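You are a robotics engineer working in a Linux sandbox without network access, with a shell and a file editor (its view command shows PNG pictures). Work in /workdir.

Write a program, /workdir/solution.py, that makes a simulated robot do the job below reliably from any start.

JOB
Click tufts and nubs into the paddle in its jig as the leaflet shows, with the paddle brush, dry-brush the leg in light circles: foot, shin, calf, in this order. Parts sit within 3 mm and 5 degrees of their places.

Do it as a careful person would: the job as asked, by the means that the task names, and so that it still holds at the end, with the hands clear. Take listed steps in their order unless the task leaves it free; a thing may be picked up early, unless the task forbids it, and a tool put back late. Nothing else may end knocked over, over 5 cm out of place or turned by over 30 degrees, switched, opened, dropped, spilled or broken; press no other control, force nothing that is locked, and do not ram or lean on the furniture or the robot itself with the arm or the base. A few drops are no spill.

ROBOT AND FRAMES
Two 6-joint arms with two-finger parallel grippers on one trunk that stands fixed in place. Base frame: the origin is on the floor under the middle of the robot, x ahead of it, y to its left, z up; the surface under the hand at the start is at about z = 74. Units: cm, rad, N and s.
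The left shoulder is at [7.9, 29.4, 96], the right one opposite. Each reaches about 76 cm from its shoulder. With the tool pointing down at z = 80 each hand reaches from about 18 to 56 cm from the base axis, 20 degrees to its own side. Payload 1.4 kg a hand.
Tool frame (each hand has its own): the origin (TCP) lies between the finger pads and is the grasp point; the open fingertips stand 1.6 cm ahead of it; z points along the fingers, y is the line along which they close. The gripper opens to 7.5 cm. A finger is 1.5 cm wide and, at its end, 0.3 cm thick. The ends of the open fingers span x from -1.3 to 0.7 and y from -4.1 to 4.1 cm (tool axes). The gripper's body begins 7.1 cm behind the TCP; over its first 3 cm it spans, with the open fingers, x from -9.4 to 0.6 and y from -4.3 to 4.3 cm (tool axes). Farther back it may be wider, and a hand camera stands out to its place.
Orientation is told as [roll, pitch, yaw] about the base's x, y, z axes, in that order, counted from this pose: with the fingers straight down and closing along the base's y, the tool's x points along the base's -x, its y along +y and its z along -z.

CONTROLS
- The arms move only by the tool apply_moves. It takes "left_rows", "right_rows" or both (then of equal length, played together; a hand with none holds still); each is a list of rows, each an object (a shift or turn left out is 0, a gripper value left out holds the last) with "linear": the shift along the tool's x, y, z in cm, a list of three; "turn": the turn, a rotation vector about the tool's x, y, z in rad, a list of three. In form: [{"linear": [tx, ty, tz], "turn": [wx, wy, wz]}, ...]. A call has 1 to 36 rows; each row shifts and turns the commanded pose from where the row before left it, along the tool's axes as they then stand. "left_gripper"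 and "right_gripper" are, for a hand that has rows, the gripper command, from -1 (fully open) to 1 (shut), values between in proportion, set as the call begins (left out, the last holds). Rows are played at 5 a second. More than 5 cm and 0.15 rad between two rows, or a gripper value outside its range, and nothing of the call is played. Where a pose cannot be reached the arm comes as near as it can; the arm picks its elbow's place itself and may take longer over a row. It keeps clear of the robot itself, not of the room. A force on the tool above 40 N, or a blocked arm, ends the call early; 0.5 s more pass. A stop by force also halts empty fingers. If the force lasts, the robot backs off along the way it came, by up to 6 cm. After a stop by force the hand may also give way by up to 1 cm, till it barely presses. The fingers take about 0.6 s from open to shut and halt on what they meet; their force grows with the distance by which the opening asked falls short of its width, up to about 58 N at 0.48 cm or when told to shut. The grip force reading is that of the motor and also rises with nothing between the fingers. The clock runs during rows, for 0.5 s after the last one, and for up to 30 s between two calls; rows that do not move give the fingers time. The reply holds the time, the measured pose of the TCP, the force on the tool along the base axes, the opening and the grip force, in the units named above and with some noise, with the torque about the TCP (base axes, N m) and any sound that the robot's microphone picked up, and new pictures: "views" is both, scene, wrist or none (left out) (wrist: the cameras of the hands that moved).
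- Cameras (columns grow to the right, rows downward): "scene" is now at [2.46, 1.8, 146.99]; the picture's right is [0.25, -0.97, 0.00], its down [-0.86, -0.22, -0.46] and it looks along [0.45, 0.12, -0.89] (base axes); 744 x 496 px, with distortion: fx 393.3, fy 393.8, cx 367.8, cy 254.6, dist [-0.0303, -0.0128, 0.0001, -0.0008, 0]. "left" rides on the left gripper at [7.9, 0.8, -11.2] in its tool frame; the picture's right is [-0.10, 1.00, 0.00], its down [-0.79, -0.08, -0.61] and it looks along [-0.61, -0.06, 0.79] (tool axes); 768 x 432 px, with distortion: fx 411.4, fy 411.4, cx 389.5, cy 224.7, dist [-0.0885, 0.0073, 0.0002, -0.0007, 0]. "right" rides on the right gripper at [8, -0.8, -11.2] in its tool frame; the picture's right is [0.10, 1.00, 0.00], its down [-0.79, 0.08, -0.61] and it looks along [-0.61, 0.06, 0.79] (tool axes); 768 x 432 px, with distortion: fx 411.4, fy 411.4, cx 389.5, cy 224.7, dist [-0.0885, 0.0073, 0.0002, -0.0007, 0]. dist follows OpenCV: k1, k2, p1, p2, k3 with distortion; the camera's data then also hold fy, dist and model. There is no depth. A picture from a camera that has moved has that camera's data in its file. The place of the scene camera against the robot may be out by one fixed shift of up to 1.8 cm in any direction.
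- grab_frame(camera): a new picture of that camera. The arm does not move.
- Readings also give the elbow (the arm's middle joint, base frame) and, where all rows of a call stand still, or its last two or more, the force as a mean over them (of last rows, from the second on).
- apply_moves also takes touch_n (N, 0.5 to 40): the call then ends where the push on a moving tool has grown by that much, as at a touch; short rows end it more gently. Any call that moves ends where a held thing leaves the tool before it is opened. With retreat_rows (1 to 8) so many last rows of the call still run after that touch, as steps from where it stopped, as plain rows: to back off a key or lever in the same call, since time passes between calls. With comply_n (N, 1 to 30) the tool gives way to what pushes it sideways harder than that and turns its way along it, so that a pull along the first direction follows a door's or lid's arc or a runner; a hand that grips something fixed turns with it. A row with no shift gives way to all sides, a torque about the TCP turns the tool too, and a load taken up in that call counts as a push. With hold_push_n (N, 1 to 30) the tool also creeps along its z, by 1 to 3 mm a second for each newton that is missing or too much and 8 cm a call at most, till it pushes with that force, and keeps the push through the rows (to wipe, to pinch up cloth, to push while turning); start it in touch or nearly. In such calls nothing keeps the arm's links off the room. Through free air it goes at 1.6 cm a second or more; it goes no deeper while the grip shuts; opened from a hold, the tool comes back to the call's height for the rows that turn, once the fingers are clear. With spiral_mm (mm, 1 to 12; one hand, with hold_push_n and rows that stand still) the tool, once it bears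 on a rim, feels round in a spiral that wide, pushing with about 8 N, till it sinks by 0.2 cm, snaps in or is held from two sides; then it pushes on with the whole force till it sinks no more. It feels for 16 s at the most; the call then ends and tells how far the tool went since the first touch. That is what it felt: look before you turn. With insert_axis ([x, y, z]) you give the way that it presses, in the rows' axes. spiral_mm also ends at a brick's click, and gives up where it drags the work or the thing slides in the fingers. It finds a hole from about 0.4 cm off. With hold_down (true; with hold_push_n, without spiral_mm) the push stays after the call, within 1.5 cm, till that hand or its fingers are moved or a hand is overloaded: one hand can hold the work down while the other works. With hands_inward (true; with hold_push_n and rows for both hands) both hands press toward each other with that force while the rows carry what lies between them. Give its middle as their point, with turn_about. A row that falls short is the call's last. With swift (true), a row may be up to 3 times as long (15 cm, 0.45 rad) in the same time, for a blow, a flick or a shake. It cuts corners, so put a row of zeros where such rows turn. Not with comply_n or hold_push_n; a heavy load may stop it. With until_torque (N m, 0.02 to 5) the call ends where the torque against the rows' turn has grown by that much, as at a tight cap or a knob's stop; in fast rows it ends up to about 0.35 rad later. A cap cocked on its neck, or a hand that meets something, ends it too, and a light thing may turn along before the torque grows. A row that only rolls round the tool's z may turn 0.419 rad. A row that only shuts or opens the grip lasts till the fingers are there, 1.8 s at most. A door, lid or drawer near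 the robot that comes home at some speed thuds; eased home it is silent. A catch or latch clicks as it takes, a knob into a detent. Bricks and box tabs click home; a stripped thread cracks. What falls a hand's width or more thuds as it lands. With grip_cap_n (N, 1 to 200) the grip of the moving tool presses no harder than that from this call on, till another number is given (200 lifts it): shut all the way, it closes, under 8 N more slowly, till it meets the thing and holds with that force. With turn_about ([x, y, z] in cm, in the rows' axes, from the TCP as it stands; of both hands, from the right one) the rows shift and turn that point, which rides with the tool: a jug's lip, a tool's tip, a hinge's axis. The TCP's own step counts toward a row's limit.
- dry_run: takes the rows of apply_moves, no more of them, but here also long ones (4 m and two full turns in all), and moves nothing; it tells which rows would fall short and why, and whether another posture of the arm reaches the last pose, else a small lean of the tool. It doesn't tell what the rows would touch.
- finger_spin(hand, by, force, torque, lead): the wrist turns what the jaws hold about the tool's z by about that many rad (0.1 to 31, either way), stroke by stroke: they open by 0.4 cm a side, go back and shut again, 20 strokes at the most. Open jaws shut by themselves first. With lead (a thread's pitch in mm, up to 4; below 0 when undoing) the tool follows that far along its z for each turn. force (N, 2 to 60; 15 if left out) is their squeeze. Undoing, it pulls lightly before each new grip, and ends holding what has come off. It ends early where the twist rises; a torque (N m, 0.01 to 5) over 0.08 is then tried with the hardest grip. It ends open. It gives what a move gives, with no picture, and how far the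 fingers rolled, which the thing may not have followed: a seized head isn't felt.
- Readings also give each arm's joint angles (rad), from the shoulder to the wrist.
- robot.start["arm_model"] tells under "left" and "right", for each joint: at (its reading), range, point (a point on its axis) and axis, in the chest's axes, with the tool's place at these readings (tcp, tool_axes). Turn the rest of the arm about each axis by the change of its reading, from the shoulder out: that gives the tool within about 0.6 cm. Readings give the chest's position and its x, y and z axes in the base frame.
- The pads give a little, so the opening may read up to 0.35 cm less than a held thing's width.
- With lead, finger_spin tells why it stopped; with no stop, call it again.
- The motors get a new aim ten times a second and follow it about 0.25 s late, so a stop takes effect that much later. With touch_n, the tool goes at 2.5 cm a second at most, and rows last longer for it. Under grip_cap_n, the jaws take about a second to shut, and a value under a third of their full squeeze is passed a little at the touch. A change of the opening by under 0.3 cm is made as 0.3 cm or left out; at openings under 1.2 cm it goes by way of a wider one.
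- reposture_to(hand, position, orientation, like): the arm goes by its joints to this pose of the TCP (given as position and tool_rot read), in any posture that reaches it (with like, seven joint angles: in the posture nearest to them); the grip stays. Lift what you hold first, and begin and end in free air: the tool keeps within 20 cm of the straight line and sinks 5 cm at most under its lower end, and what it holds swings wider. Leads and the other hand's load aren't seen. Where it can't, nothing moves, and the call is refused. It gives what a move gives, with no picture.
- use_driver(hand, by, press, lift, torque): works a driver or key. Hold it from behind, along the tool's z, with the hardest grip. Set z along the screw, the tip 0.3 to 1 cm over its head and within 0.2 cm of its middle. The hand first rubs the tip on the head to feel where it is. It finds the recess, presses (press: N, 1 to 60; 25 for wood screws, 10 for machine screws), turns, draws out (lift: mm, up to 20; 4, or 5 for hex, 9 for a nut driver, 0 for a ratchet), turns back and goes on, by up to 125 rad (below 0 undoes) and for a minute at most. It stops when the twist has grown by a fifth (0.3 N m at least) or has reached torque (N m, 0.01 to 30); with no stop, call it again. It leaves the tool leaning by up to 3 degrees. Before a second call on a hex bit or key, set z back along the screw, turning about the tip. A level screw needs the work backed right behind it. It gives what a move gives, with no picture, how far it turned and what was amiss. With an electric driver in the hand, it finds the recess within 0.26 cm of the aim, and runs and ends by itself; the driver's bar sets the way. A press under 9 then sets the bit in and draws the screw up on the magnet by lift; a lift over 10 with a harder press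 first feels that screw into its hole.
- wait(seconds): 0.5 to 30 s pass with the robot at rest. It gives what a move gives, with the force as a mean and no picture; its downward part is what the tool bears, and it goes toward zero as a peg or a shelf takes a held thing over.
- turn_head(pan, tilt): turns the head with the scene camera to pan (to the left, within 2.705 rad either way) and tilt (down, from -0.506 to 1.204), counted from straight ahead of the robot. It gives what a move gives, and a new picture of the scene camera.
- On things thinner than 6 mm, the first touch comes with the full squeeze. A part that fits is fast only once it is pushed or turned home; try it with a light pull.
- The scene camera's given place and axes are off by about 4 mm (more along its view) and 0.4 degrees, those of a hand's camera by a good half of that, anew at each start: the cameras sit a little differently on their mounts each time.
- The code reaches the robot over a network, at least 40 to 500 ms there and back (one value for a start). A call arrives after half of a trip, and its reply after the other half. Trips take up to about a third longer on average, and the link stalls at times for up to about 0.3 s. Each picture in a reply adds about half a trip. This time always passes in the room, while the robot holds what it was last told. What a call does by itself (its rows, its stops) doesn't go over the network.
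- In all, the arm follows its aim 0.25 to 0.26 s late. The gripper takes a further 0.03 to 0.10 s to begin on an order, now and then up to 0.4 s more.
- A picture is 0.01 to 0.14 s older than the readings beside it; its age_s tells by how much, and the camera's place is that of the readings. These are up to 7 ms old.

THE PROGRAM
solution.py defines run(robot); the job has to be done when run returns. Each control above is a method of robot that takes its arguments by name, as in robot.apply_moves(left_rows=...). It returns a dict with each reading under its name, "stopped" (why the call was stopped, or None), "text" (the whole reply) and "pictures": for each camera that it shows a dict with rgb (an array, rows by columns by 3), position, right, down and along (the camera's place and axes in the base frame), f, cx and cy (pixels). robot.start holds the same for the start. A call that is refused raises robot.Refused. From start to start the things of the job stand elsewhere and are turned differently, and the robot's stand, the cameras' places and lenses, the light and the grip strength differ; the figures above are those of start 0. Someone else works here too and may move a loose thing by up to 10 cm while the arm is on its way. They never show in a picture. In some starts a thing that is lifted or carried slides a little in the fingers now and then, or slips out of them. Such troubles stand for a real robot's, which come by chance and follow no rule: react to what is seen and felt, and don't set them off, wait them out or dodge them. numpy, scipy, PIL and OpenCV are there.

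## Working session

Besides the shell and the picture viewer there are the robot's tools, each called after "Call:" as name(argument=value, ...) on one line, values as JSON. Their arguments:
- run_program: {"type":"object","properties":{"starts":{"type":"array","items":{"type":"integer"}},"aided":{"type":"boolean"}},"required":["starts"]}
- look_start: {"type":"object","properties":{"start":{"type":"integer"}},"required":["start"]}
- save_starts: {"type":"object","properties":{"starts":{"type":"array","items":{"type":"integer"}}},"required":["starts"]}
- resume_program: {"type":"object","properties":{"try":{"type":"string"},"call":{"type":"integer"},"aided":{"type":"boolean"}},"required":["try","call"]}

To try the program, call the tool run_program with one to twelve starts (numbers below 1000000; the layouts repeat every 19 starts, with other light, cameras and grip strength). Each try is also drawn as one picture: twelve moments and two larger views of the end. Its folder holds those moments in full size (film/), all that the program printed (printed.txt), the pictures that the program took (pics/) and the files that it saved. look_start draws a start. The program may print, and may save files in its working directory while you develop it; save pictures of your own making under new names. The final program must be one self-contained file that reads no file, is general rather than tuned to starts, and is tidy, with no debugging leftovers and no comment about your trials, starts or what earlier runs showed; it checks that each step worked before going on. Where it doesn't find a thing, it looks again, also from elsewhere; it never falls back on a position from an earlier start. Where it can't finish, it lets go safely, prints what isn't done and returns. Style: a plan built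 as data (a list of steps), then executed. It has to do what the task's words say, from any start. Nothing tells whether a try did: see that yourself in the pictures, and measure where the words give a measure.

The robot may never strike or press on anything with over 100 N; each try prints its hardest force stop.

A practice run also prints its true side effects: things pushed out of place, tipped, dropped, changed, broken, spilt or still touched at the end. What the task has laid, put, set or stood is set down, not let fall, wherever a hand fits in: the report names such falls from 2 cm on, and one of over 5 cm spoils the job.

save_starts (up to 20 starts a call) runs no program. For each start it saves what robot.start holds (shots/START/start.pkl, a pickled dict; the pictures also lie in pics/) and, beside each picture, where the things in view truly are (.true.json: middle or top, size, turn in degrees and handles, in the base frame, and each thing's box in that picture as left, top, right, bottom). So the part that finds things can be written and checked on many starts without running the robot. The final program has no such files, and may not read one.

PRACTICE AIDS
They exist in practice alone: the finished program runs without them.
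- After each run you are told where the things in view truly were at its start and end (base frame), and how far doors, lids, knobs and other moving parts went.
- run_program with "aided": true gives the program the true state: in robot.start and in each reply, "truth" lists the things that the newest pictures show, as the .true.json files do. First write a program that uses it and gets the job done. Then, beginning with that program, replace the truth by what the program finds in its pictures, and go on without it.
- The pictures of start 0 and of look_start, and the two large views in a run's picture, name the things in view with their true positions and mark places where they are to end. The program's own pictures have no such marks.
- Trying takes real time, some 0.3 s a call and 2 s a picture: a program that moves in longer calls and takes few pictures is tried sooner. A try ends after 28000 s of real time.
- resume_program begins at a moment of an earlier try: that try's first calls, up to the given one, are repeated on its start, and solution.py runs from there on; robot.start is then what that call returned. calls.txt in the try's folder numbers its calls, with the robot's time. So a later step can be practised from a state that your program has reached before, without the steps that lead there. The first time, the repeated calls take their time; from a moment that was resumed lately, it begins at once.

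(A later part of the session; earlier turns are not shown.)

View /workdir/v/a.png

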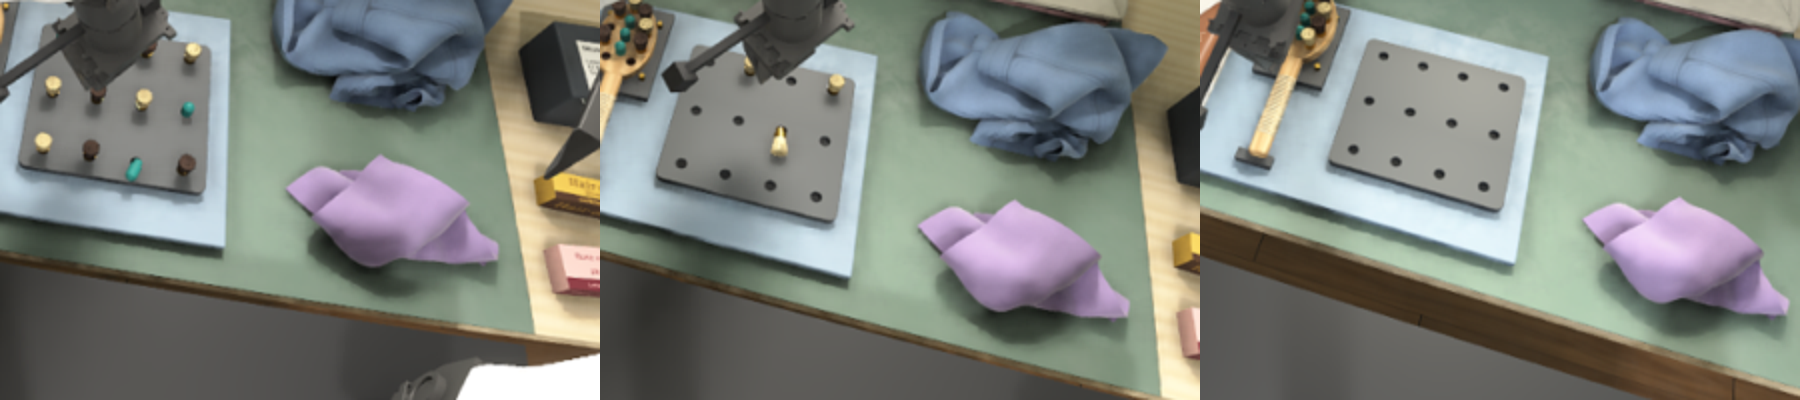

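```bash
cd /workdir/dev; wc -l *.py; cat p1_geometry.py p2_vision.py
```

```text
    22 an10.py
     9 an11.py
    17 an12.py
    28 an13.py
     8 an14.py
    14 an15.py
     9 an16.py
    21 an17.py
    35 an18.py
    14 an19.py
    14 an2.py
     8 an3.py
     9 an4.py
    29 an5.py
    21 an6.py
    27 an7.py
    14 an8.py
     7 an9.py
    45 ba.py
    11 col.py
    15 dbg.py
    18 e1.py
    17 e2.py
    33 e3.py
    22 e4.py
    32 e5.py
    43 e6.py
    46 e7.py
     5 e8.py
     2 e9.py
     4 ed.py
    23 ins.py
    19 jl.py
   132 lib0.py
    34 mock.py
    15 n.py
   193 p1_geometry.py
   154 p2_vision.py
   213 p3_arm.py
   221 p4_bench.py
   199 p5_assembly.py
   121 p6_brush.py
   108 p7_leg.py
    28 p9_plan.py
    17 plot.py
    13 r0.py
    12 rb.py
    16 reach.py
    31 refine.py
    46 replay.py
    10 s.py
    18 sheet.py
    24 t1.py
    10 t10.py
     6 t11.py
    26 t12.py
    11 t13.py
     9 t14.py
    23 t15.py
    26 t16.py
     9 t17.py
     9 t18.py
    24 t2.py
    16 t3.py
    20 t4.py
    11 t5.py
    13 t6.py
    14 t7.py
    16 t8.py
    13 t9.py
    52 z_debug.py
  2554 total
"""Assemble the paddle brush in its jig, dry-brush the practice leg, put the brush back.

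The arms' readings are off by degrees, so every fine move is guided by a hand camera:
outlines of a small 3D model are fitted to the picture. Lengths are in cm. The working
frame is the board's: origin under the middle of the jig, x toward the paddle's tip,
z the height above the floor.
"""
from collections import namedtuple
from itertools import product

import cv2
import numpy as np
from scipy.optimize import linear_sum_assignment
from scipy.spatial.transform import Rotation


class Failed(Exception):
    """A step could not be done."""


# ---------------------------------------------------------------- poses

UP = np.array([0.0, 0.0, 1.0])
TOOL_DOWN = np.diag([-1.0, 1.0, -1.0])
norm = np.linalg.norm


def rot(vector):
    return cv2.Rodrigues(np.array(vector, float))[0]


def rotvec(matrix):
    return Rotation.from_matrix(matrix).as_rotvec()


def pose(place=(0, 0, 0), axes=np.eye(3)):
    out = np.eye(4)
    out[:3, :3], out[:3, 3] = axes, place
    return out


def inverse(frame):
    return pose(-frame[:3, :3].T @ frame[:3, 3], frame[:3, :3].T)


def apply(frame, points):
    return np.asarray(points, float) @ frame[:3, :3].T + frame[:3, 3]


def moved(frame, change):
    """The frame shifted by change[:3] and turned about its own origin by change[3:]."""
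    return pose(frame[:3, 3] + change[:3], rot(change[3:]) @ frame[:3, :3])


def gap(start, goal):
    """The change with which moved() takes start to goal."""
    return np.r_[goal[:3, 3] - start[:3, 3], rotvec(goal[:3, :3] @ start[:3, :3].T)]


def raised(frame, height):
    return pose(UP * height) @ frame


def tool_axes(heading, tilt):
    """Fingers closing level, pointing down and leaning by tilt toward the heading."""
    return rot(UP * heading) @ rot([0, -tilt, 0]) @ TOOL_DOWN


def heading_of(vector):
    return float(np.arctan2(vector[1], vector[0]))


def angle_between(a, b):
    return float(np.arctan2(norm(np.cross(a, b)), np.dot(a, b)))


# ---------------------------------------------------------------- the things' shapes

BOARD_Z, PLATE_Z, FACE_Z = 75.4, 76.6, 78.2   # tops of the board, of rack and jig, of the paddle
SKIN_Z = 79.17                                # top of the leg
PEG = 0.7                                     # length of a part's peg
HEIGHT = {"nub": 2.6, "pale": 3.3, "dark": 3.3}
WIDTH = {"nub": 1.4, "pale": 1.8, "dark": 1.8}
HOLES = {
    "middle far": (2.2, 0), "middle": (0, 0), "middle near": (-2.2, 0), "tip": (4.93, 0),
    "first left": (3.55, 1.84), "first right": (3.55, -1.84),
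    "second left": (1.29, 2.53), "second right": (1.29, -2.53),
    "third left": (-1.12, 2.49), "third right": (-1.12, -2.49),
    "fourth left": (-3.32, 1.71), "fourth right": (-3.32, -1.71),
}
LEAFLET = (   # which part goes where, in the leaflet's order
    [("nub", hole) for hole in ("middle far", "middle", "middle near")] + [("pale", "tip")]
    + [("dark", f"{pair} {side}") for pair in ("first", "third") for side in ("right", "left")]
    + [("pale", f"{pair} {side}") for pair in ("second", "fourth") for side in ("right", "left")])
SOCKETS = [(x, y) for x in (-14.3, -6.8, 0.7) for y in (-11.5, -17.0, -22.5, -28.0)]
IN_JIG = pose((0, 0, FACE_Z))                 # the paddle's frame lies on its face
COLOUR = {
    "wood": (215, 175, 115), "hole": (35, 25, 22), "plate": (115, 115, 113),
    "shade": (55, 57, 58), "board": (170, 190, 205), "brass": (165, 120, 35),
    "pale": (195, 175, 120), "dark": (60, 40, 35), "nub": (30, 125, 115), "finger": (45, 43, 40),
    "cord": (215, 190, 140), "card": (235, 230, 215), "skin": (165, 100, 65),
}

# A convex piece: its corner points, its colour and how far its outline is trusted.
Solid = namedtuple("Solid", "name points colour trust")


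def ring(x, y, z, rx, ry=None, count=28):
    turn = np.arange(count) * 2 * np.pi / count
    return np.c_[x + rx * np.cos(turn), y + (ry or rx) * np.sin(turn), np.full(count, z)]


def rounded(x0, x1, y0, y1, z, radius):
    """Points round a rectangle with rounded corners, also along its sides."""
    xs, ys = np.linspace(x0 + radius, x1 - radius, 16), np.linspace(y0 + radius, y1 - radius, 16)
    corners = [ring(x, y, z, radius, count=16) for x in xs[[0, -1]] for y in ys[[0, -1]]]
    sides = [(x, y, z) for x in xs for y in (y0, y1)] + [(x, y, z) for x in (x0, x1) for y in ys]
    return np.vstack(corners + [sides])


def turned(*profile):
    return np.vstack([ring(0, 0, z, radius) for z, radius in profile])


def placed(solids, frame, name=None):
    return [s._replace(points=apply(frame, s.points), name=s.name if name is None else name) for s in solids]


def masking(solids):
    return [s._replace(trust=0) for s in solids]


def tuft_solids(kind):
    return [Solid("peg", turned((0, 0.42), (0.1, 0.5), (PEG, 0.5)), "brass", 1),
            Solid("ferrule", turned((PEG, 0.73), (1.4, 0.73)), "brass", 1),
            Solid("head", turned((1.4, 0.69), (3.25, 0.93)), kind, 0.4)]


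PART = {   # a part's frame lies on the end of its peg
    "pale": tuft_solids("pale"), "dark": tuft_solids("dark"),
    "nub": [Solid("peg", turned((0, 0.42), (0.1, 0.5), (PEG, 0.5)), "nub", 1),
            Solid("head", turned((PEG, 0.69), (2.12, 0.69), (2.35, 0.54), (2.52, 0.37)), "nub", 1)],
}
RACK, JIG, REST = (-16.78, 3.2, -30.75, -8.82), (-6.78, 7.18, -4.97, 4.97), (-19.85, -18.35, -2.25, 2.25)
BOARD = (
    [Solid("rack side", np.vstack([rounded(*RACK, z, 0.8) for z in (BOARD_Z, PLATE_Z - 0.1)]), "shade", 0),
     Solid("jig side", np.vstack([rounded(*JIG, z, 0.2) for z in (BOARD_Z, PLATE_Z - 0.1)]), "shade", 0),
     Solid("rest", np.vstack([rounded(*REST, z, 0.15) for z in (BOARD_Z, PLATE_Z - 0.05)]), "shade", 0.3),
     Solid("rack", rounded(*RACK, PLATE_Z - 0.12, 0.8), "plate", 0.4),
     Solid("jig", rounded(*JIG, PLATE_Z - 0.06, 0.2), "plate", 0.4)]
    + [Solid("socket", ring(x, y, PLATE_Z, 0.68), "shade", 0.7) for x, y in SOCKETS]
    + [Solid("pin", turned((PLATE_Z, 0.37), (77.44, 0.37)) + (x, y, 0), "brass", 0.7)
       for x in (-4.09, 4.09) for y in (-3.52, 3.52)])


def handle_piece(x0, x1, proud):
    """A length of the handle; bare wood has a rounded end, the cord stands proud of it."""
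    return np.vstack([rounded(x0 + inset * (not proud), x1, inset - 1.2 - proud, 1.2 + proud - inset, z, 0.4)
                      for z, inset in ((proud, 0.3), (-0.35, 0), (-1.25, 0), (-1.6 - proud, 0.3))])


def slab(*circles):
    """A flat piece of the leg, with a rounded edge, round some circles (x, y, radius)."""
    return np.vstack([ring(x, y, z, radius - inset, count=36) for x, y, radius in circles
                      for z, inset in ((-2.77, 0), (-1.6, 0.12), (-0.5, 0.71), (0, 1.8))])


PADDLE = (
    [Solid("handle", handle_piece(-20.15, -5, 0), "wood", 0.3), Solid("cord", handle_piece(-17.7, -8.6, 0.08), "cord", 0.2),
     Solid("paddle", np.vstack([ring(0.2, 0, z, 6.06 - inset, 3.96 - inset, 64)
                                for z, inset in ((0, 0.23), (-0.25, 0), (-1.3, 0), (-1.6, 0.3))]), "wood", 0.5)]
    + [Solid("hole", ring(x, y, 0, 0.64), "hole", 1) for x, y in HOLES.values()])
LEG = [   # the leg's frame lies over the middle of its card, level with the skin
    Solid("card", np.vstack([rounded(-10, 10, -20, 20, z, 0.1) for z in (-3.77, -2.77)]), "card", 0.5),
    Solid("foot", slab((-4.43, -16.01, 2.85), (7.09, -17.27, 1.85), (-2.88, -13.4, 3.3)), "skin", 1),
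    Solid("shin", slab((-0.59, 5.05, 6.05), (-3.25, -12.77, 3.09)), "skin", 1),
    Solid("calf", slab((-0.6, 13.54, 5.77), (-0.59, 5.05, 6.05)), "skin", 1)]
PATCHES = {"foot": (-0.7, -15.6, 0), "shin": (-1.9, -3.8, 0), "calf": (-0.7, 9.6, 0)}


def finger_solids(opening):
    """The gripper in its tool frame, from cross sections (z, back x, front x, thickness)."""
    sections = [(1.5, -0.57, 0.62, 0.28), (-1.41, -2.81, 0.68, 0.75), (-5.4, -5.6, 0.9, 2.7), (-9, -8, 0.9, 2.7)]
    solids = []
    for side in (-1, 1):
        for name, pieces, trust in (("fingertip", sections[:2], 1), ("finger", sections[1:], 0)):
            points = [(x, side * (opening / 2 + y), z) for z, back, front, thick in pieces
                      for x in (back, front) for y in (0, thick)]
            solids.append(Solid(name, np.array(points), "finger", trust))
    body = [(x, y, z) for x in (-9, 1.2) for y in (-4, 4) for z in (-6.6, -9)]
    return solids + [Solid("body", np.array(body, float), "finger", 0)]


# ---------------------------------------------------------------- fitting outlines to pictures

CHANNELS = np.array([[0.25, 0.25, 0.25], [0.7, 0, -0.7], [0.45, -0.9, 0.45]], np.float32)
EDGE = 3.0    # the slope of colour, per pixel, from which an edge counts

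# Samples of a model's visible outlines, with the change of colour expected across each.
Outline = namedtuple("Outline", "points pixels normals contrast trust owner")
# A fitted pose, the share of the outline that was found, and that share and its count by name.
Fit = namedtuple("Fit", "frame support by_name")


class View:
    """A picture with its distortion taken out."""

    def __init__(self, picture):
        self.focal = np.array([picture["f"], picture.get("fy", picture["f"])])
        self.centre = np.array([picture["cx"], picture["cy"]])
        matrix = np.array([[self.focal[0], 0, self.centre[0]], [0, self.focal[1], self.centre[1]], [0, 0, 1]])
        self.rgb = cv2.undistort(np.ascontiguousarray(picture["rgb"], np.uint8), matrix,
                                 np.array(picture.get("dist", np.zeros(5)), float))
        self.size = np.array(self.rgb.shape[1::-1])
        axes = np.array([picture["right"], picture["down"], picture["along"]], float).T
        self.frame = pose(picture["position"], Rotation.from_matrix(axes).as_matrix())
        self.colours = cv2.GaussianBlur(cv2.transform(self.rgb.astype(np.float32), CHANNELS), (0, 0), 0.9)

    def project(self, points):
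        return points[..., :2] / points[..., 2:] * self.focal + self.centre

    def rays(self, pixels):
        flat = (np.asarray(pixels, float) - self.centre) / self.focal
        return np.concatenate([flat, np.ones(flat.shape[:-1] + (1,))], -1)

    def inside(self, pixels, margin=5):
        return np.all((pixels >= margin) & (pixels < self.size - margin), -1)

    def sample(self, pixels):
        return cv2.remap(self.colours, pixels.astype(np.float32), None, cv2.INTER_LINEAR,
                         borderMode=cv2.BORDER_REPLICATE)

    def paint(self, solids):
        """Paints solids (camera frame, hindmost first): who owns each pixel, and their hulls."""
        owners = np.full(self.rgb.shape[:2], len(solids), np.uint8)
        hulls = {}
        for index, solid in enumerate(solids):
            points = solid.points[solid.points[:, 2] > 1.5]
            if len(points) < 3:
                continue
            pixels = self.project(points)
            if np.any(pixels.max(0) < 0) or np.any(pixels.min(0) > self.size):
                continue
            hull = cv2.convexHull(pixels.astype(np.float32), returnPoints=False)[:, 0]
            cv2.fillConvexPoly(owners, np.round(pixels[hull] * 8).astype(np.int32), index, shift=3)
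            hulls[index] = points[np.r_[hull, hull[0]]]
        return owners, hulls

    def outline(self, solids, spacing, backdrop):
        owners, hulls = self.paint(solids)
        rows = [np.zeros((0, 6))]
        for index, corners in hulls.items():
            if not solids[index].trust:
                continue
            pixels = self.project(corners)
            sides = np.diff(pixels, axis=0)
            lengths = norm(sides, axis=1) + 1e-9
            along = np.r_[0, np.cumsum(lengths)]
            at = np.arange(0.5, along[-1], spacing / solids[index].trust ** 0.5)
            side = np.searchsorted(along, at) - 1
            share = ((at - along[side]) / lengths[side])[:, None]
            near, far = (1 - share) / corners[side, 2:], share / corners[side + 1, 2:]
            points = (near * corners[side] + far * corners[side + 1]) / (near + far)
            normals = sides[side, ::-1] * (1, -1) / lengths[side, None]
            rows.append(np.c_[points, normals, np.full(len(at), index)])
        rows = np.vstack(rows)
        rows = rows[self.inside(self.project(rows[:, :3]))]
        points, normals, owner = rows[:, :3], rows[:, 3:5], rows[:, 5].astype(int)
        pixels = self.project(points)
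        inner, outer, beyond = (owners[tuple(np.round(pixels + normals * step).astype(int).T[::-1])]
                                for step in (-2, 2, 4))
        colours = np.array([COLOUR[s.colour] for s in solids] + [COLOUR[backdrop]]) @ CHANNELS.T
        contrast = colours[outer] - colours[owner]
        strength = norm(contrast, axis=1)
        keep = (inner == owner) & (strength > 25)
        for other in (outer, beyond):
            keep &= (other < owner) | (other == len(solids))
        trust = np.array([s.trust for s in solids])[owner]
        return Outline(points[keep], pixels[keep], normals[keep],
                       contrast[keep] / strength[keep, None], trust[keep], owner[keep])

    def best_shift(self, outline, reach):
        """The shift in the picture that lays the outline on most edges."""
        pick = slice(None, None, 1 + len(outline.pixels) // 250)
        steps = np.arange(-reach, reach + 1, 3.0)
        shifts = np.stack(np.meshgrid(steps, steps), -1).reshape(-1, 2)
        at, across = outline.pixels[pick, None] + shifts, 2.5 * outline.normals[pick, None]
        change = np.einsum("nsc,nc->ns", self.sample(at + across) - self.sample(at - across), outline.contrast[pick])
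        score = outline.trust[pick] @ np.clip(change, -10, 35)
        return shifts[np.argmax(score * (1 - 0.1 * (norm(shifts, axis=1) / reach) ** 2))]

    def edges(self, outline, reach, shift=0):
        """The best edge on each sample's normal, and whether it is a clear one."""
        steps = np.arange(-reach - 2, reach + 3.0)
        start = outline.pixels + shift
        profile = np.einsum("nsc,nc->ns", self.sample(start[:, None] + outline.normals[:, None] * steps[:, None]),
                            outline.contrast)
        slope = (profile[:, 2:] - profile[:, :-2]) / 2
        before, here, after = slope[:, :-2], slope[:, 1:-1], slope[:, 2:]
        merit = np.where((here >= before) & (here > after), here, 0) / (1 + (steps[2:-2] / reach) ** 2)
        best = np.arange(len(start)), merit.argmax(1)
        bend = np.minimum(before[best] - 2 * here[best] + after[best], -1e-3)
        offset = steps[2:-2][best[1]] + np.clip(0.5 * (before[best] - after[best]) / bend, -1, 1)
        return start + outline.normals * offset[:, None], (merit[best] > 0) & (here[best] > EDGE)

    def fit(self, solids, guess, freedom, reach=0, behind=(), front=(), spacing=4.0, backdrop="board"):
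        """Fits a rigid model's pose (camera frame). The columns of freedom are the changes of
        the guess to be expected; behind and front are other solids, in the camera frame."""
        amounts = np.zeros(freedom.shape[1])
        frame = guess
        for stage, width in enumerate((7, 5, 3, 2)):
            scene = masking(behind) + placed(solids, frame) + masking(front)
            outline = self.outline(scene, spacing, backdrop)
            if len(outline.pixels) < 8:
                return Fit(guess, 0.0, {})
            shift = self.best_shift(outline, reach) if reach and stage == 0 else 0
            targets, clear = self.edges(outline, width, shift)
            own = apply(inverse(frame), outline.points)
            for scale in (50.0, width / 2, width / 3, width / 3)[min(stage, 1):]:
                points = apply(frame, own)
                misses = np.sum((targets - self.project(points)) * outline.normals, 1)
                sideways = outline.normals * self.focal / points[:, 2:]
                pull = np.c_[sideways, -np.sum(sideways * points[:, :2], 1) / points[:, 2]]
                slopes = np.c_[pull, np.cross(points - frame[:3, 3], pull)] @ freedom
                weighted = slopes.T * (clear * outline.trust / (1 + (misses / scale) ** 2))
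                amounts += np.linalg.solve(weighted @ slopes + np.eye(len(amounts)), weighted @ misses - amounts)
                frame = moved(guess, freedom @ amounts)
        found = clear & (np.abs(misses) < 1.5)
        names = [scene[index].name for index in outline.owner]
        by_name = {}
        for name in set(names):
            mine = found[[other == name for other in names]]
            by_name[name] = (float(mine.mean()), len(mine))
        return Fit(frame, float(np.average(found, weights=outline.trust)), by_name)


def leeway(shift, turn, axes=np.eye(3), lever=(0, 0, 0)):
    """Freedom for View.fit: shifts along and turns about the axes; lever leads from the
    turns' pivot to the model's origin."""
    turns = axes * turn
    return np.block([[axes * shift, np.cross(turns.T, lever).T], [np.zeros((3, 3)), turns]])


def far_first(solids, eye):
    return sorted(solids, key=lambda s: -norm(s.points.mean(0) - eye))
```

```bash
cd /workdir/dev; cat p3_arm.py p4_bench.py
```

```text
# ---------------------------------------------------------------- the arms

JOINTS = [0, 1, 3, 4, 5, 6]           # the third reading belongs to no joint
FINGERTIP = np.array([0, 0, 1.55])
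WIDE = 7.5                            # the widest opening
TRAIL = np.array([2.5, 4.5, 2, 9.5, 0, 0]) / 1000    # how far each joint stays behind its command
GIVE = 0.01 / np.array([270, 270, 270, 28, 20, 20])  # how far each joint gives, rad per N cm


class Link:
    """The robot's controls and its newest readings."""

    def __init__(self, robot):
        self.robot, self.reply = robot, robot.start
        self.clicks = 0

    def __call__(self, control, **arguments):
        try:
            self.reply = {**self.reply, **getattr(self.robot, control)(**arguments)}
        except self.robot.Refused as refusal:
            raise Failed(f"{control} was refused: {refusal}") from None
        self.clicks += "snap" in self.reply["text"]
        return self.reply

    def view(self, camera):
        if camera not in self.reply["pictures"]:
            self("grab_frame", camera=camera)
        return View(self.reply["pictures"][camera])


class Arm:
    """One arm. Goals are true poses in the board's frame; moves are queued, then played."""

    def __init__(self, link, side):
        self.link, self.side = link, side
        model, chest = link.reply["arm_model"][side], np.array(link.reply["chest position"], float)
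        self.zero, self.limits, pivots, axes = (np.array(model[key], float)[JOINTS]
                                                for key in ("at", "range", "point", "axis"))
        self.pivots, self.axes = pivots + chest, axes / norm(axes, axis=1, keepdims=True)
        self.zero_tool = pose(model["tcp"] + chest, Rotation.from_matrix(np.array(model["tool_axes"]).T).as_matrix())
        self.base = pose()              # the robot's base, seen from the board
        self.offsets = np.zeros(6)      # what the true joint angles have beyond their readings
        self.doubt = np.diag(np.r_[0.02, 0.012, 0.012, 0.07, 0.07, 0.07, 1.5, 1.5, 1.0] ** 2)
        self.slack = np.zeros(6)        # what the last picture showed beyond base and offsets
        self.joints = self.aim = self.solve(self.read, self.zero)[0]    # as read and as commanded
        self.trail = np.zeros(6)
        self.command, self.rows = self.read, []
        self.eye = inverse(self.read) @ link.view(side).frame
        self.seen_from = None           # where the tool was when it last saw the board

    # ---- readings

    def reading(self, name):
        return np.array(self.link.reply[f"{self.side}_{name}"], float)

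    @property
    def read(self):
        axes = Rotation.from_euler("xyz", self.reading("tool_rot")).as_matrix() @ TOOL_DOWN
        return pose(self.reading("position"), axes)

    @property
    def opening(self):
        return float(self.reading("opening"))

    @property
    def push(self):
        """The upward force on the tool, with the joints' friction in it."""
        return self.reading("ft_force")[2]

    @property
    def frame(self):
        return self.bent((0, 0, 0))

    def bent(self, wrist):
        """The tool's pose if the wrist's joints are off by so much more."""
        return moved(self.base @ self.forward(self.joints + self.offsets + (0, 0, 0, *wrist))[0], self.slack)

    @property
    def camera(self):
        return self.frame @ self.eye

    @property
    def fingers(self):
        return placed(finger_solids(self.opening), self.frame)

    def bearing(self, place):
        """The heading from the shoulder to a place."""
        return heading_of(np.asarray(place)[:2] - apply(self.base, self.pivots[0])[:2])

    # ---- kinematics

    def forward(self, joints):
        """The tool's pose and Jacobian in the base frame."""
        chain, pivots, axes = pose(), [], []
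        for pivot, axis, angle in zip(self.pivots, self.axes, joints - self.zero):
            pivots.append(apply(chain, pivot))
            axes.append(chain[:3, :3] @ axis)
            turn = chain[:3, :3] @ rot(axis * angle)
            chain = pose(pivots[-1] - turn @ pivot, turn)
        tool = chain @ self.zero_tool
        return tool, np.hstack([np.cross(axes, tool[:3, 3] - pivots), axes]).T

    def solve(self, tool, joints, offsets=0.0, margin=0.0):
        """The joint readings that come nearest to a pose in the base frame, and what they lack
        to it. They keep a margin from their limits, and more from a straight elbow."""
        weights = np.array([1, 1, 1, 8, 8, 8])
        low, high = self.limits[:, 0] + margin, self.limits[:, 1] - margin
        low[2] += margin and margin + 0.38
        for _ in range(30):
            reached, jacobian = self.forward(joints + offsets)
            miss, jacobian = gap(reached, tool) * weights, jacobian * weights[:, None]
            for _ in range(2):
                step = np.linalg.solve(jacobian.T @ jacobian + 0.3 * np.eye(6), jacobian.T @ miss)
                jacobian = jacobian * np.where(step > 0, joints < high, joints > low)
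            if norm(step) < 1e-4:
                break
            joints = np.clip(joints + step * min(1, 0.3 / np.abs(step).max()), low, high)
        return joints, miss / weights

    def joints_for(self, goal, margin=0.04):
        return self.solve(inverse(self.base) @ moved(goal, -self.slack), self.aim, self.offsets, margin)

    def reaches(self, goal):
        return norm(self.joints_for(goal, 0.16)[1]) < 0.01

    def correct(self, seen):
        """Kalman update of the joint offsets and of the base's place from a seen tool pose."""
        change, base = np.zeros(9), self.base
        for _ in range(3):
            tool, jacobian = self.forward(self.joints + self.offsets + change[:6])
            slopes = np.hstack([np.kron(np.eye(2), base[:3, :3]) @ jacobian, np.eye(6, 3)])
            noise = np.diag(np.repeat([0.15, 0.008], 3) ** 2)
            gain = self.doubt @ slopes.T @ np.linalg.inv(slopes @ self.doubt @ slopes.T + noise)
            change = gain @ (gap(pose(change[6:]) @ base @ tool, seen) + slopes @ change)
        self.offsets, self.base = self.offsets + change[:6], pose(change[6:]) @ base
        self.doubt += np.diag(np.repeat([0.001, 0.006, 0.01], 3) ** 2) - gain @ slopes @ self.doubt
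        self.slack = gap(self.base @ self.forward(self.joints + self.offsets)[0], seen)
        self.seen_from = seen[:3, 3]

    # ---- moves

    def queue(self, end, pace=1.0):
        """Rows to a commanded pose, as straight as the arm can go; pace is the share of full speed."""
        start, change = self.command, gap(self.command, end)
        count = max(1, int(np.ceil(max(norm(change[:3]) / 4.5, norm(change[3:]) / 0.135) / pace)))
        for share in np.arange(1, count + 1) / count:
            self.step_to(self.solve(moved(start, change * share), self.aim, margin=0.03)[0])
        return self

    def step_to(self, joints):
        self.trail, self.aim = np.clip(self.trail + joints - self.aim, -TRAIL, TRAIL), joints
        size = 9
        while size > 1:
            step = gap(pose(), inverse(self.command) @ self.forward(joints)[0])
            size = max(1, norm(step[:3]) / 4.95, norm(step[3:]) / 0.149)
            self.command = self.command @ moved(pose(), step / size)
            self.rows.append({"linear": (step[:3] / size).tolist(), "turn": (step[3:] / size).tolist()})

    def pause(self, rows=1):
        self.rows += [{"linear": [0, 0, 0]}] * rows
        return self

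    def to(self, goal, pace=1.0):
        joints, lack = self.joints_for(goal)
        if norm(lack[:3]) > 1:
            raise Failed(f"the place is out of the {self.side} arm's reach")
        return self.queue(self.forward(joints)[0], pace)

    def shift(self, way, pace=0.4):
        return self.queue(pose(way @ self.base[:3, :3]) @ self.command, pace)

    def rise(self, height, pace=0.4):
        return self.shift(UP * height, pace)

    def strain(self, force, point=(0, 0, 0)):
        """How far the joints give when a point of the tool exerts a force."""
        tool, jacobian = self.forward(self.joints + self.offsets)
        force = force @ self.base[:3, :3]
        return GIVE * (np.r_[force, np.cross(tool[:3, :3] @ point, force)] @ jacobian)

    def press(self, force, pace=0.15):
        """Adds a force to what the tool exerts on something that stays where it is."""
        return self.queue(self.forward(self.aim + self.strain(force))[0], pace)

    def nudge(self, goal, point=FINGERTIP, pace=0.15):
        """Changes the command by what a point of the tool lacks to its place at the goal, and by
        the play of the joints that turn back for it. Small turns only unsettle the arm."""
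        way, turn = self.miss(goal, point) @ self.base[:3, :3], gap(self.frame, goal)[3:] @ self.base[:3, :3]
        way[:2] -= np.clip(0.2 * way[:2], -0.04, 0.04)
        axes = rot(turn * (norm(turn) > 0.04)) @ self.command[:3, :3]
        end = pose(apply(self.command, point) + way - axes @ point, axes)
        change = self.solve(end, self.aim, margin=0.03)[0] - self.aim
        change += (TRAIL * np.sign(change) - self.trail) * np.minimum(1, np.abs(change) / (0.001 + TRAIL / 2))
        return self.queue(self.forward(self.aim + change)[0], pace).pause()

    def play(self, opening=None, **options):
        """Plays the queued rows and sets the opening as they begin; True if nothing stopped them."""
        rows, self.rows = self.rows or self.pause().rows, []
        if opening is not None:
            options[self.side + "_gripper"] = float(np.clip(1 - 2 * opening / WIDE, -1, 1))
        for first in range(0, len(rows), 36):
            reply = self.link("apply_moves", **{self.side + "_rows": rows[first:first + 36]}, **options)
            self.joints = self.solve(self.read, self.reading("joint angles")[JOINTS])[0]
            if reply["stopped"] or "out of reach" in reply["text"] or "now the measured" in reply["text"]:
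                self.command, self.aim = self.read, self.joints
                return False
        return True

    def miss(self, goal, point=FINGERTIP):
        """From where a point of the tool is to where it would be at the goal."""
        return apply(goal, point) - apply(self.frame, point)


# ---------------------------------------------------------------- where everything is

WRIST_BENDS = sorted(product((0, -0.11, 0.11), repeat=3), key=norm)[1:]


class Thing:
    """Something loose. It rides with its holder (an arm or the paddle), if it has one."""

    def __init__(self, kind, frame):
        self.kind, self.holder, self.offset = kind, None, frame

    @property
    def frame(self):
        return self.holder.frame @ self.offset if self.holder else self.offset

    def put(self, frame, holder=None):
        self.holder, self.offset = holder, inverse(holder.frame) @ frame if holder else frame


def level(shift, turn):
    """Shifts and turns, as for leeway(), of something that slides on a level surface."""
    return np.array([shift, shift, 0]), turn * UP


class Bench:
    """What is known of the robot and the things, kept up to date from pictures."""

    def __init__(self, robot):
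        self.link = Link(robot)
        self.left, self.right = self.arms = Arm(self.link, "left"), Arm(self.link, "right")
        self.paddle = Thing("paddle", IN_JIG)
        self.parts, self.leg = [], None
        self.filled = {}                # hole name: the part that was clicked into it
        self.view = self.viewer = None  # the newest hand picture and the arm that took it

    def other(self, arm):
        return self.right if arm is self.left else self.left

    def part_solids(self, parts, eye):
        solids = []
        for part in sorted(parts, key=lambda p: -norm(p.frame[:3, 3] - eye)):
            pieces = PART[part.kind] if part.holder in self.arms else PART[part.kind][1:]
            solids += far_first(placed(pieces, part.frame, part), eye)
        return solids

    def fit(self, solids, origin, freedom, reach=0, behind=(), front=(), **options):
        """Fits solids to the newest hand picture. All is in the board's frame, the result too:
        where the frame origin goes with them. freedom is the arguments of leeway()."""
        camera = self.viewer.camera
        back = inverse(camera)
        fit = self.view.fit(placed(solids, inverse(origin)), back @ origin,
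                            np.kron(np.eye(2), back[:3, :3]) @ leeway(*freedom), reach,
                            placed(behind, back), placed(front, back), **options)
        return fit._replace(frame=camera @ fit.frame)

    def brush_solids(self, eye):
        fitted = self.part_solids([p for p in self.parts if p.holder is self.paddle], eye)
        if apply(inverse(self.paddle.frame), eye)[2] > 0:
            return placed(PADDLE, self.paddle.frame) + fitted
        return fitted + placed([s for s in PADDLE if s.name != "hole"], self.paddle.frame)

    def layers(self):
        """The solids of the board, of the paddle if it lies there, and of the viewing hand."""
        arm = self.viewer
        eye = arm.camera[:3, 3]
        loose, held = (self.part_solids([p for p in self.parts if p.holder is holder], eye) for holder in (None, arm))
        brush, hand = self.brush_solids(eye), arm.fingers + held
        return (BOARD + loose, [], brush + hand) if self.paddle.holder else (BOARD + loose, brush, hand)

    def look(self, arm):
        """Finds from a new picture where the hand truly is, and how the paddle lies in its jig."""
        self.view, self.viewer = self.link.view(arm.side), arm
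        known = int(arm.seen_from is not None and norm(arm.frame[:3, 3] - arm.seen_from) < 40)
        found = (any(self.find_hand(reaches) for reaches in [(15,)] * known + [(60, 9), (120, 21, 9)])
                 or any(self.find_hand((54, 12), wrist) for wrist in WRIST_BENDS * (not known)))
        if self.paddle.holder:
            return found
        if not found:
            before = self.paddle.frame
            for turn in (0, 0.06, -0.06, 0.13, -0.13):
                self.paddle.put(IN_JIG @ pose(axes=rot(UP * turn)))
                if self.find_hand((60, 9)):
                    break
            else:
                self.paddle.put(before)
                return False
        if norm(arm.frame[:2, 3]) < 12:
            board, paddle, hand = self.layers()
            on_board = self.fit(board, IN_JIG, level(0.2, 0.015), 6, front=paddle + hand)
            on_paddle = self.fit(paddle, self.paddle.frame, level(0.2, 0.015), 6, board, hand)
            if min(on_board.support, on_paddle.support) > 0.45:
                self.paddle.put(IN_JIG @ inverse(on_board.frame) @ on_paddle.frame)
                self.find_hand((6,))
        return True

    def find_hand(self, reaches, wrist=(0, 0, 0)):
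        arm = self.viewer
        board, paddle, hand = self.layers()
        tool = arm.frame
        shown = tool @ inverse(arm.bent(wrist))
        for reach in reaches:
            fit = self.fit(placed(board + paddle, shown), tool, (1, 0.05), reach, front=hand)
            shown = fit.frame @ inverse(tool) @ shown
        if fit.support > 0.5:
            arm.correct(inverse(shown) @ tool)
        return fit.support > 0.5

    def fit_part(self, part, freedom, reach=0):
        """Fits one part, turning it about its head, to the newest hand picture."""
        arm = self.viewer
        eye = arm.camera[:3, 3]
        solids = self.part_solids(self.parts, eye)
        mine = [index for index, solid in enumerate(solids) if solid.name is part]
        behind = BOARD + placed(PADDLE, self.paddle.frame) + solids[:mine[0]] + arm.fingers
        return self.fit(solids[mine[0]:mine[-1] + 1], part.frame, freedom, reach, behind, solids[mine[-1] + 1:],
                        spacing=2.0)


def park(bench, arm):
    """Takes the open hand up and out to its own side."""
    side = np.sign(arm.pivots[0, 1])
    spot = pose(arm.pivots[0] + (21, 15 * side, 6), tool_axes(0.6 * side, 0.1))
    if norm(gap(arm.command, spot)) > 1:
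        arm.rise(np.clip(spot[2, 3] - 4 - arm.command[2, 3], 0, 6), 0.7).queue(spot).play()


def clear_hands(bench):
    for arm in bench.arms:
        park(bench, arm)


def search_from_above(view, camera, sketch, height):
    """The level pose at which a sketch (solids, lowest first) best matches the picture."""
    pitch = 0.5
    low, high = sketch[0].points.min(0)[:2], sketch[0].points.max(0)[:2]
    pattern = np.zeros((*np.round((high - low) / pitch).astype(int), 3), np.float32)
    for solid in sketch:
        corners = np.round((solid.points[:, :2] - low)[:, ::-1] / pitch * 8).astype(np.int32)
        cv2.fillConvexPoly(pattern, cv2.convexHull(corners), (CHANNELS @ COLOUR[solid.colour]).tolist(), shift=3)
    middle = camera[:3, 3] + camera[:3, 2] * (height - camera[2, 3]) / camera[2, 2]
    steps = np.arange(-70, 70, pitch)
    grid = np.stack(np.meshgrid(steps, steps, [height], indexing="ij"), -1)[:, :, 0]
    found = []
    for turn in np.arange(-0.8, 0.81, 0.05):
        frame = pose((*middle[:2], 0), rot(UP * turn))
        points = apply(inverse(camera) @ frame, grid)
        points[..., 2] = np.maximum(points[..., 2], 1)
        match = cv2.matchTemplate(view.sample(view.project(points)), pattern, cv2.TM_CCOEFF_NORMED)
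        row, column = np.unravel_index(match.argmax(), match.shape)
        found.append((match.max(), frame @ pose((steps[row] - low[0], steps[column] - low[1], 0))))
    return max(found, key=lambda entry: entry[0])[1]


def board_in(view):
    """The board's pose in the head camera's frame, or None."""
    model = BOARD + placed(PADDLE, IN_JIG)
    sketch = [Solid("board", rounded(-21, 8, -32, 7, BOARD_Z, 0.1), "board", 0)] + model
    frame = inverse(view.frame) @ search_from_above(view, view.frame, sketch, PLATE_Z)
    for reach in (12, 3):
        fit = view.fit(model, frame, leeway(1.5, np.array([0.004, 0.004, 0.05]), frame[:3, :3], -frame[:3, 2] * PLATE_Z),
                       reach, spacing=2.0)
        frame = fit.frame
    plain = min(fit.by_name.get(name, (0, 0))[0] for name in ("rack", "jig")) > 0.7
    return frame if plain else None


def leg_in(view, board):
    """The leg's pose in the board's frame, from the head camera's picture, or None."""
    sketch = [Solid("board", rounded(-12, 12, -22, 22, 0, 0.1), "board", 0)] + LEG
    frame = board @ raised(search_from_above(view, inverse(board), sketch, SKIN_Z - 1.5), SKIN_Z)
    for reach in (6, 3):
        fit = view.fit(LEG, frame, leeway(*level(1, 0.05), frame[:3, :3]), reach, spacing=2.0)
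        frame = fit.frame
    return inverse(board) @ frame if fit.support > 0.6 else None


def overviews(bench):
    """With the hands parked, yields head pictures that show the board, and its pose in each."""
    clear_hands(bench)
    pan, tilt = bench.link.reply["head pan, tilt"]
    for aside, down in ((0, 0), (0.3, -0.1), (-0.3, -0.1), (0.7, -0.2), (-0.7, -0.2), (0, -0.4), (0, 0)):
        bench.link("turn_head", pan=float(pan + aside), tilt=float(min(tilt + down, 1.2)))
        view = bench.link.view("scene")
        board = board_in(view)
        if board is not None:
            yield view, board


def colour_at(view, back, points):
    """The middling colour at some points of the board's frame."""
    pixels = np.clip(view.project(apply(back, points)), 0, view.size - 1)
    return np.median(view.rgb[tuple(np.round(pixels).astype(int).T[::-1])], axis=0)


def unlikeness(colour, plate, kind):
    """How far a colour, taken against that of the grey rack, is from a kind's."""
    ratio = np.log((colour + 15) / (plate + 15) * np.add(COLOUR["plate"], 15) / np.add(COLOUR[kind], 15))
    return norm(ratio - 0.6 * ratio.mean())


def find_board(bench):
    """Finds the board and what stands in the rack, and where each hand camera truly sits."""
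    for arm in bench.arms:
        fit = bench.link.view(arm.side).fit(finger_solids(arm.opening), inverse(arm.eye), leeway(0.17, 0.001), 12,
                                            backdrop="plate")
        if fit.support > 0.5:
            arm.eye = inverse(fit.frame)
    view, board = next(overviews(bench), (None, None))
    if view is None:
        raise Failed("the board is not to be seen")
    for arm in bench.arms:
        seen = view.frame @ board @ IN_JIG
        arm.base = IN_JIG @ inverse(pose(seen[:3, 3], rot(UP * heading_of(seen[:3, 0]))))
    kinds = [kind for kind, _ in LEAFLET]
    costs = [[unlikeness(colour_at(view, board, ring(x, y, PLATE_Z + 1.6, 0.25)),
                         colour_at(view, board, ring(x, y, PLATE_Z, 2.2)), kind) for kind in kinds]
             for x, y in SOCKETS]
    bench.parts = [Thing(kinds[column], pose((*SOCKETS[row], PLATE_Z - PEG)))
                   for row, column in zip(*linear_sum_assignment(costs))]
```

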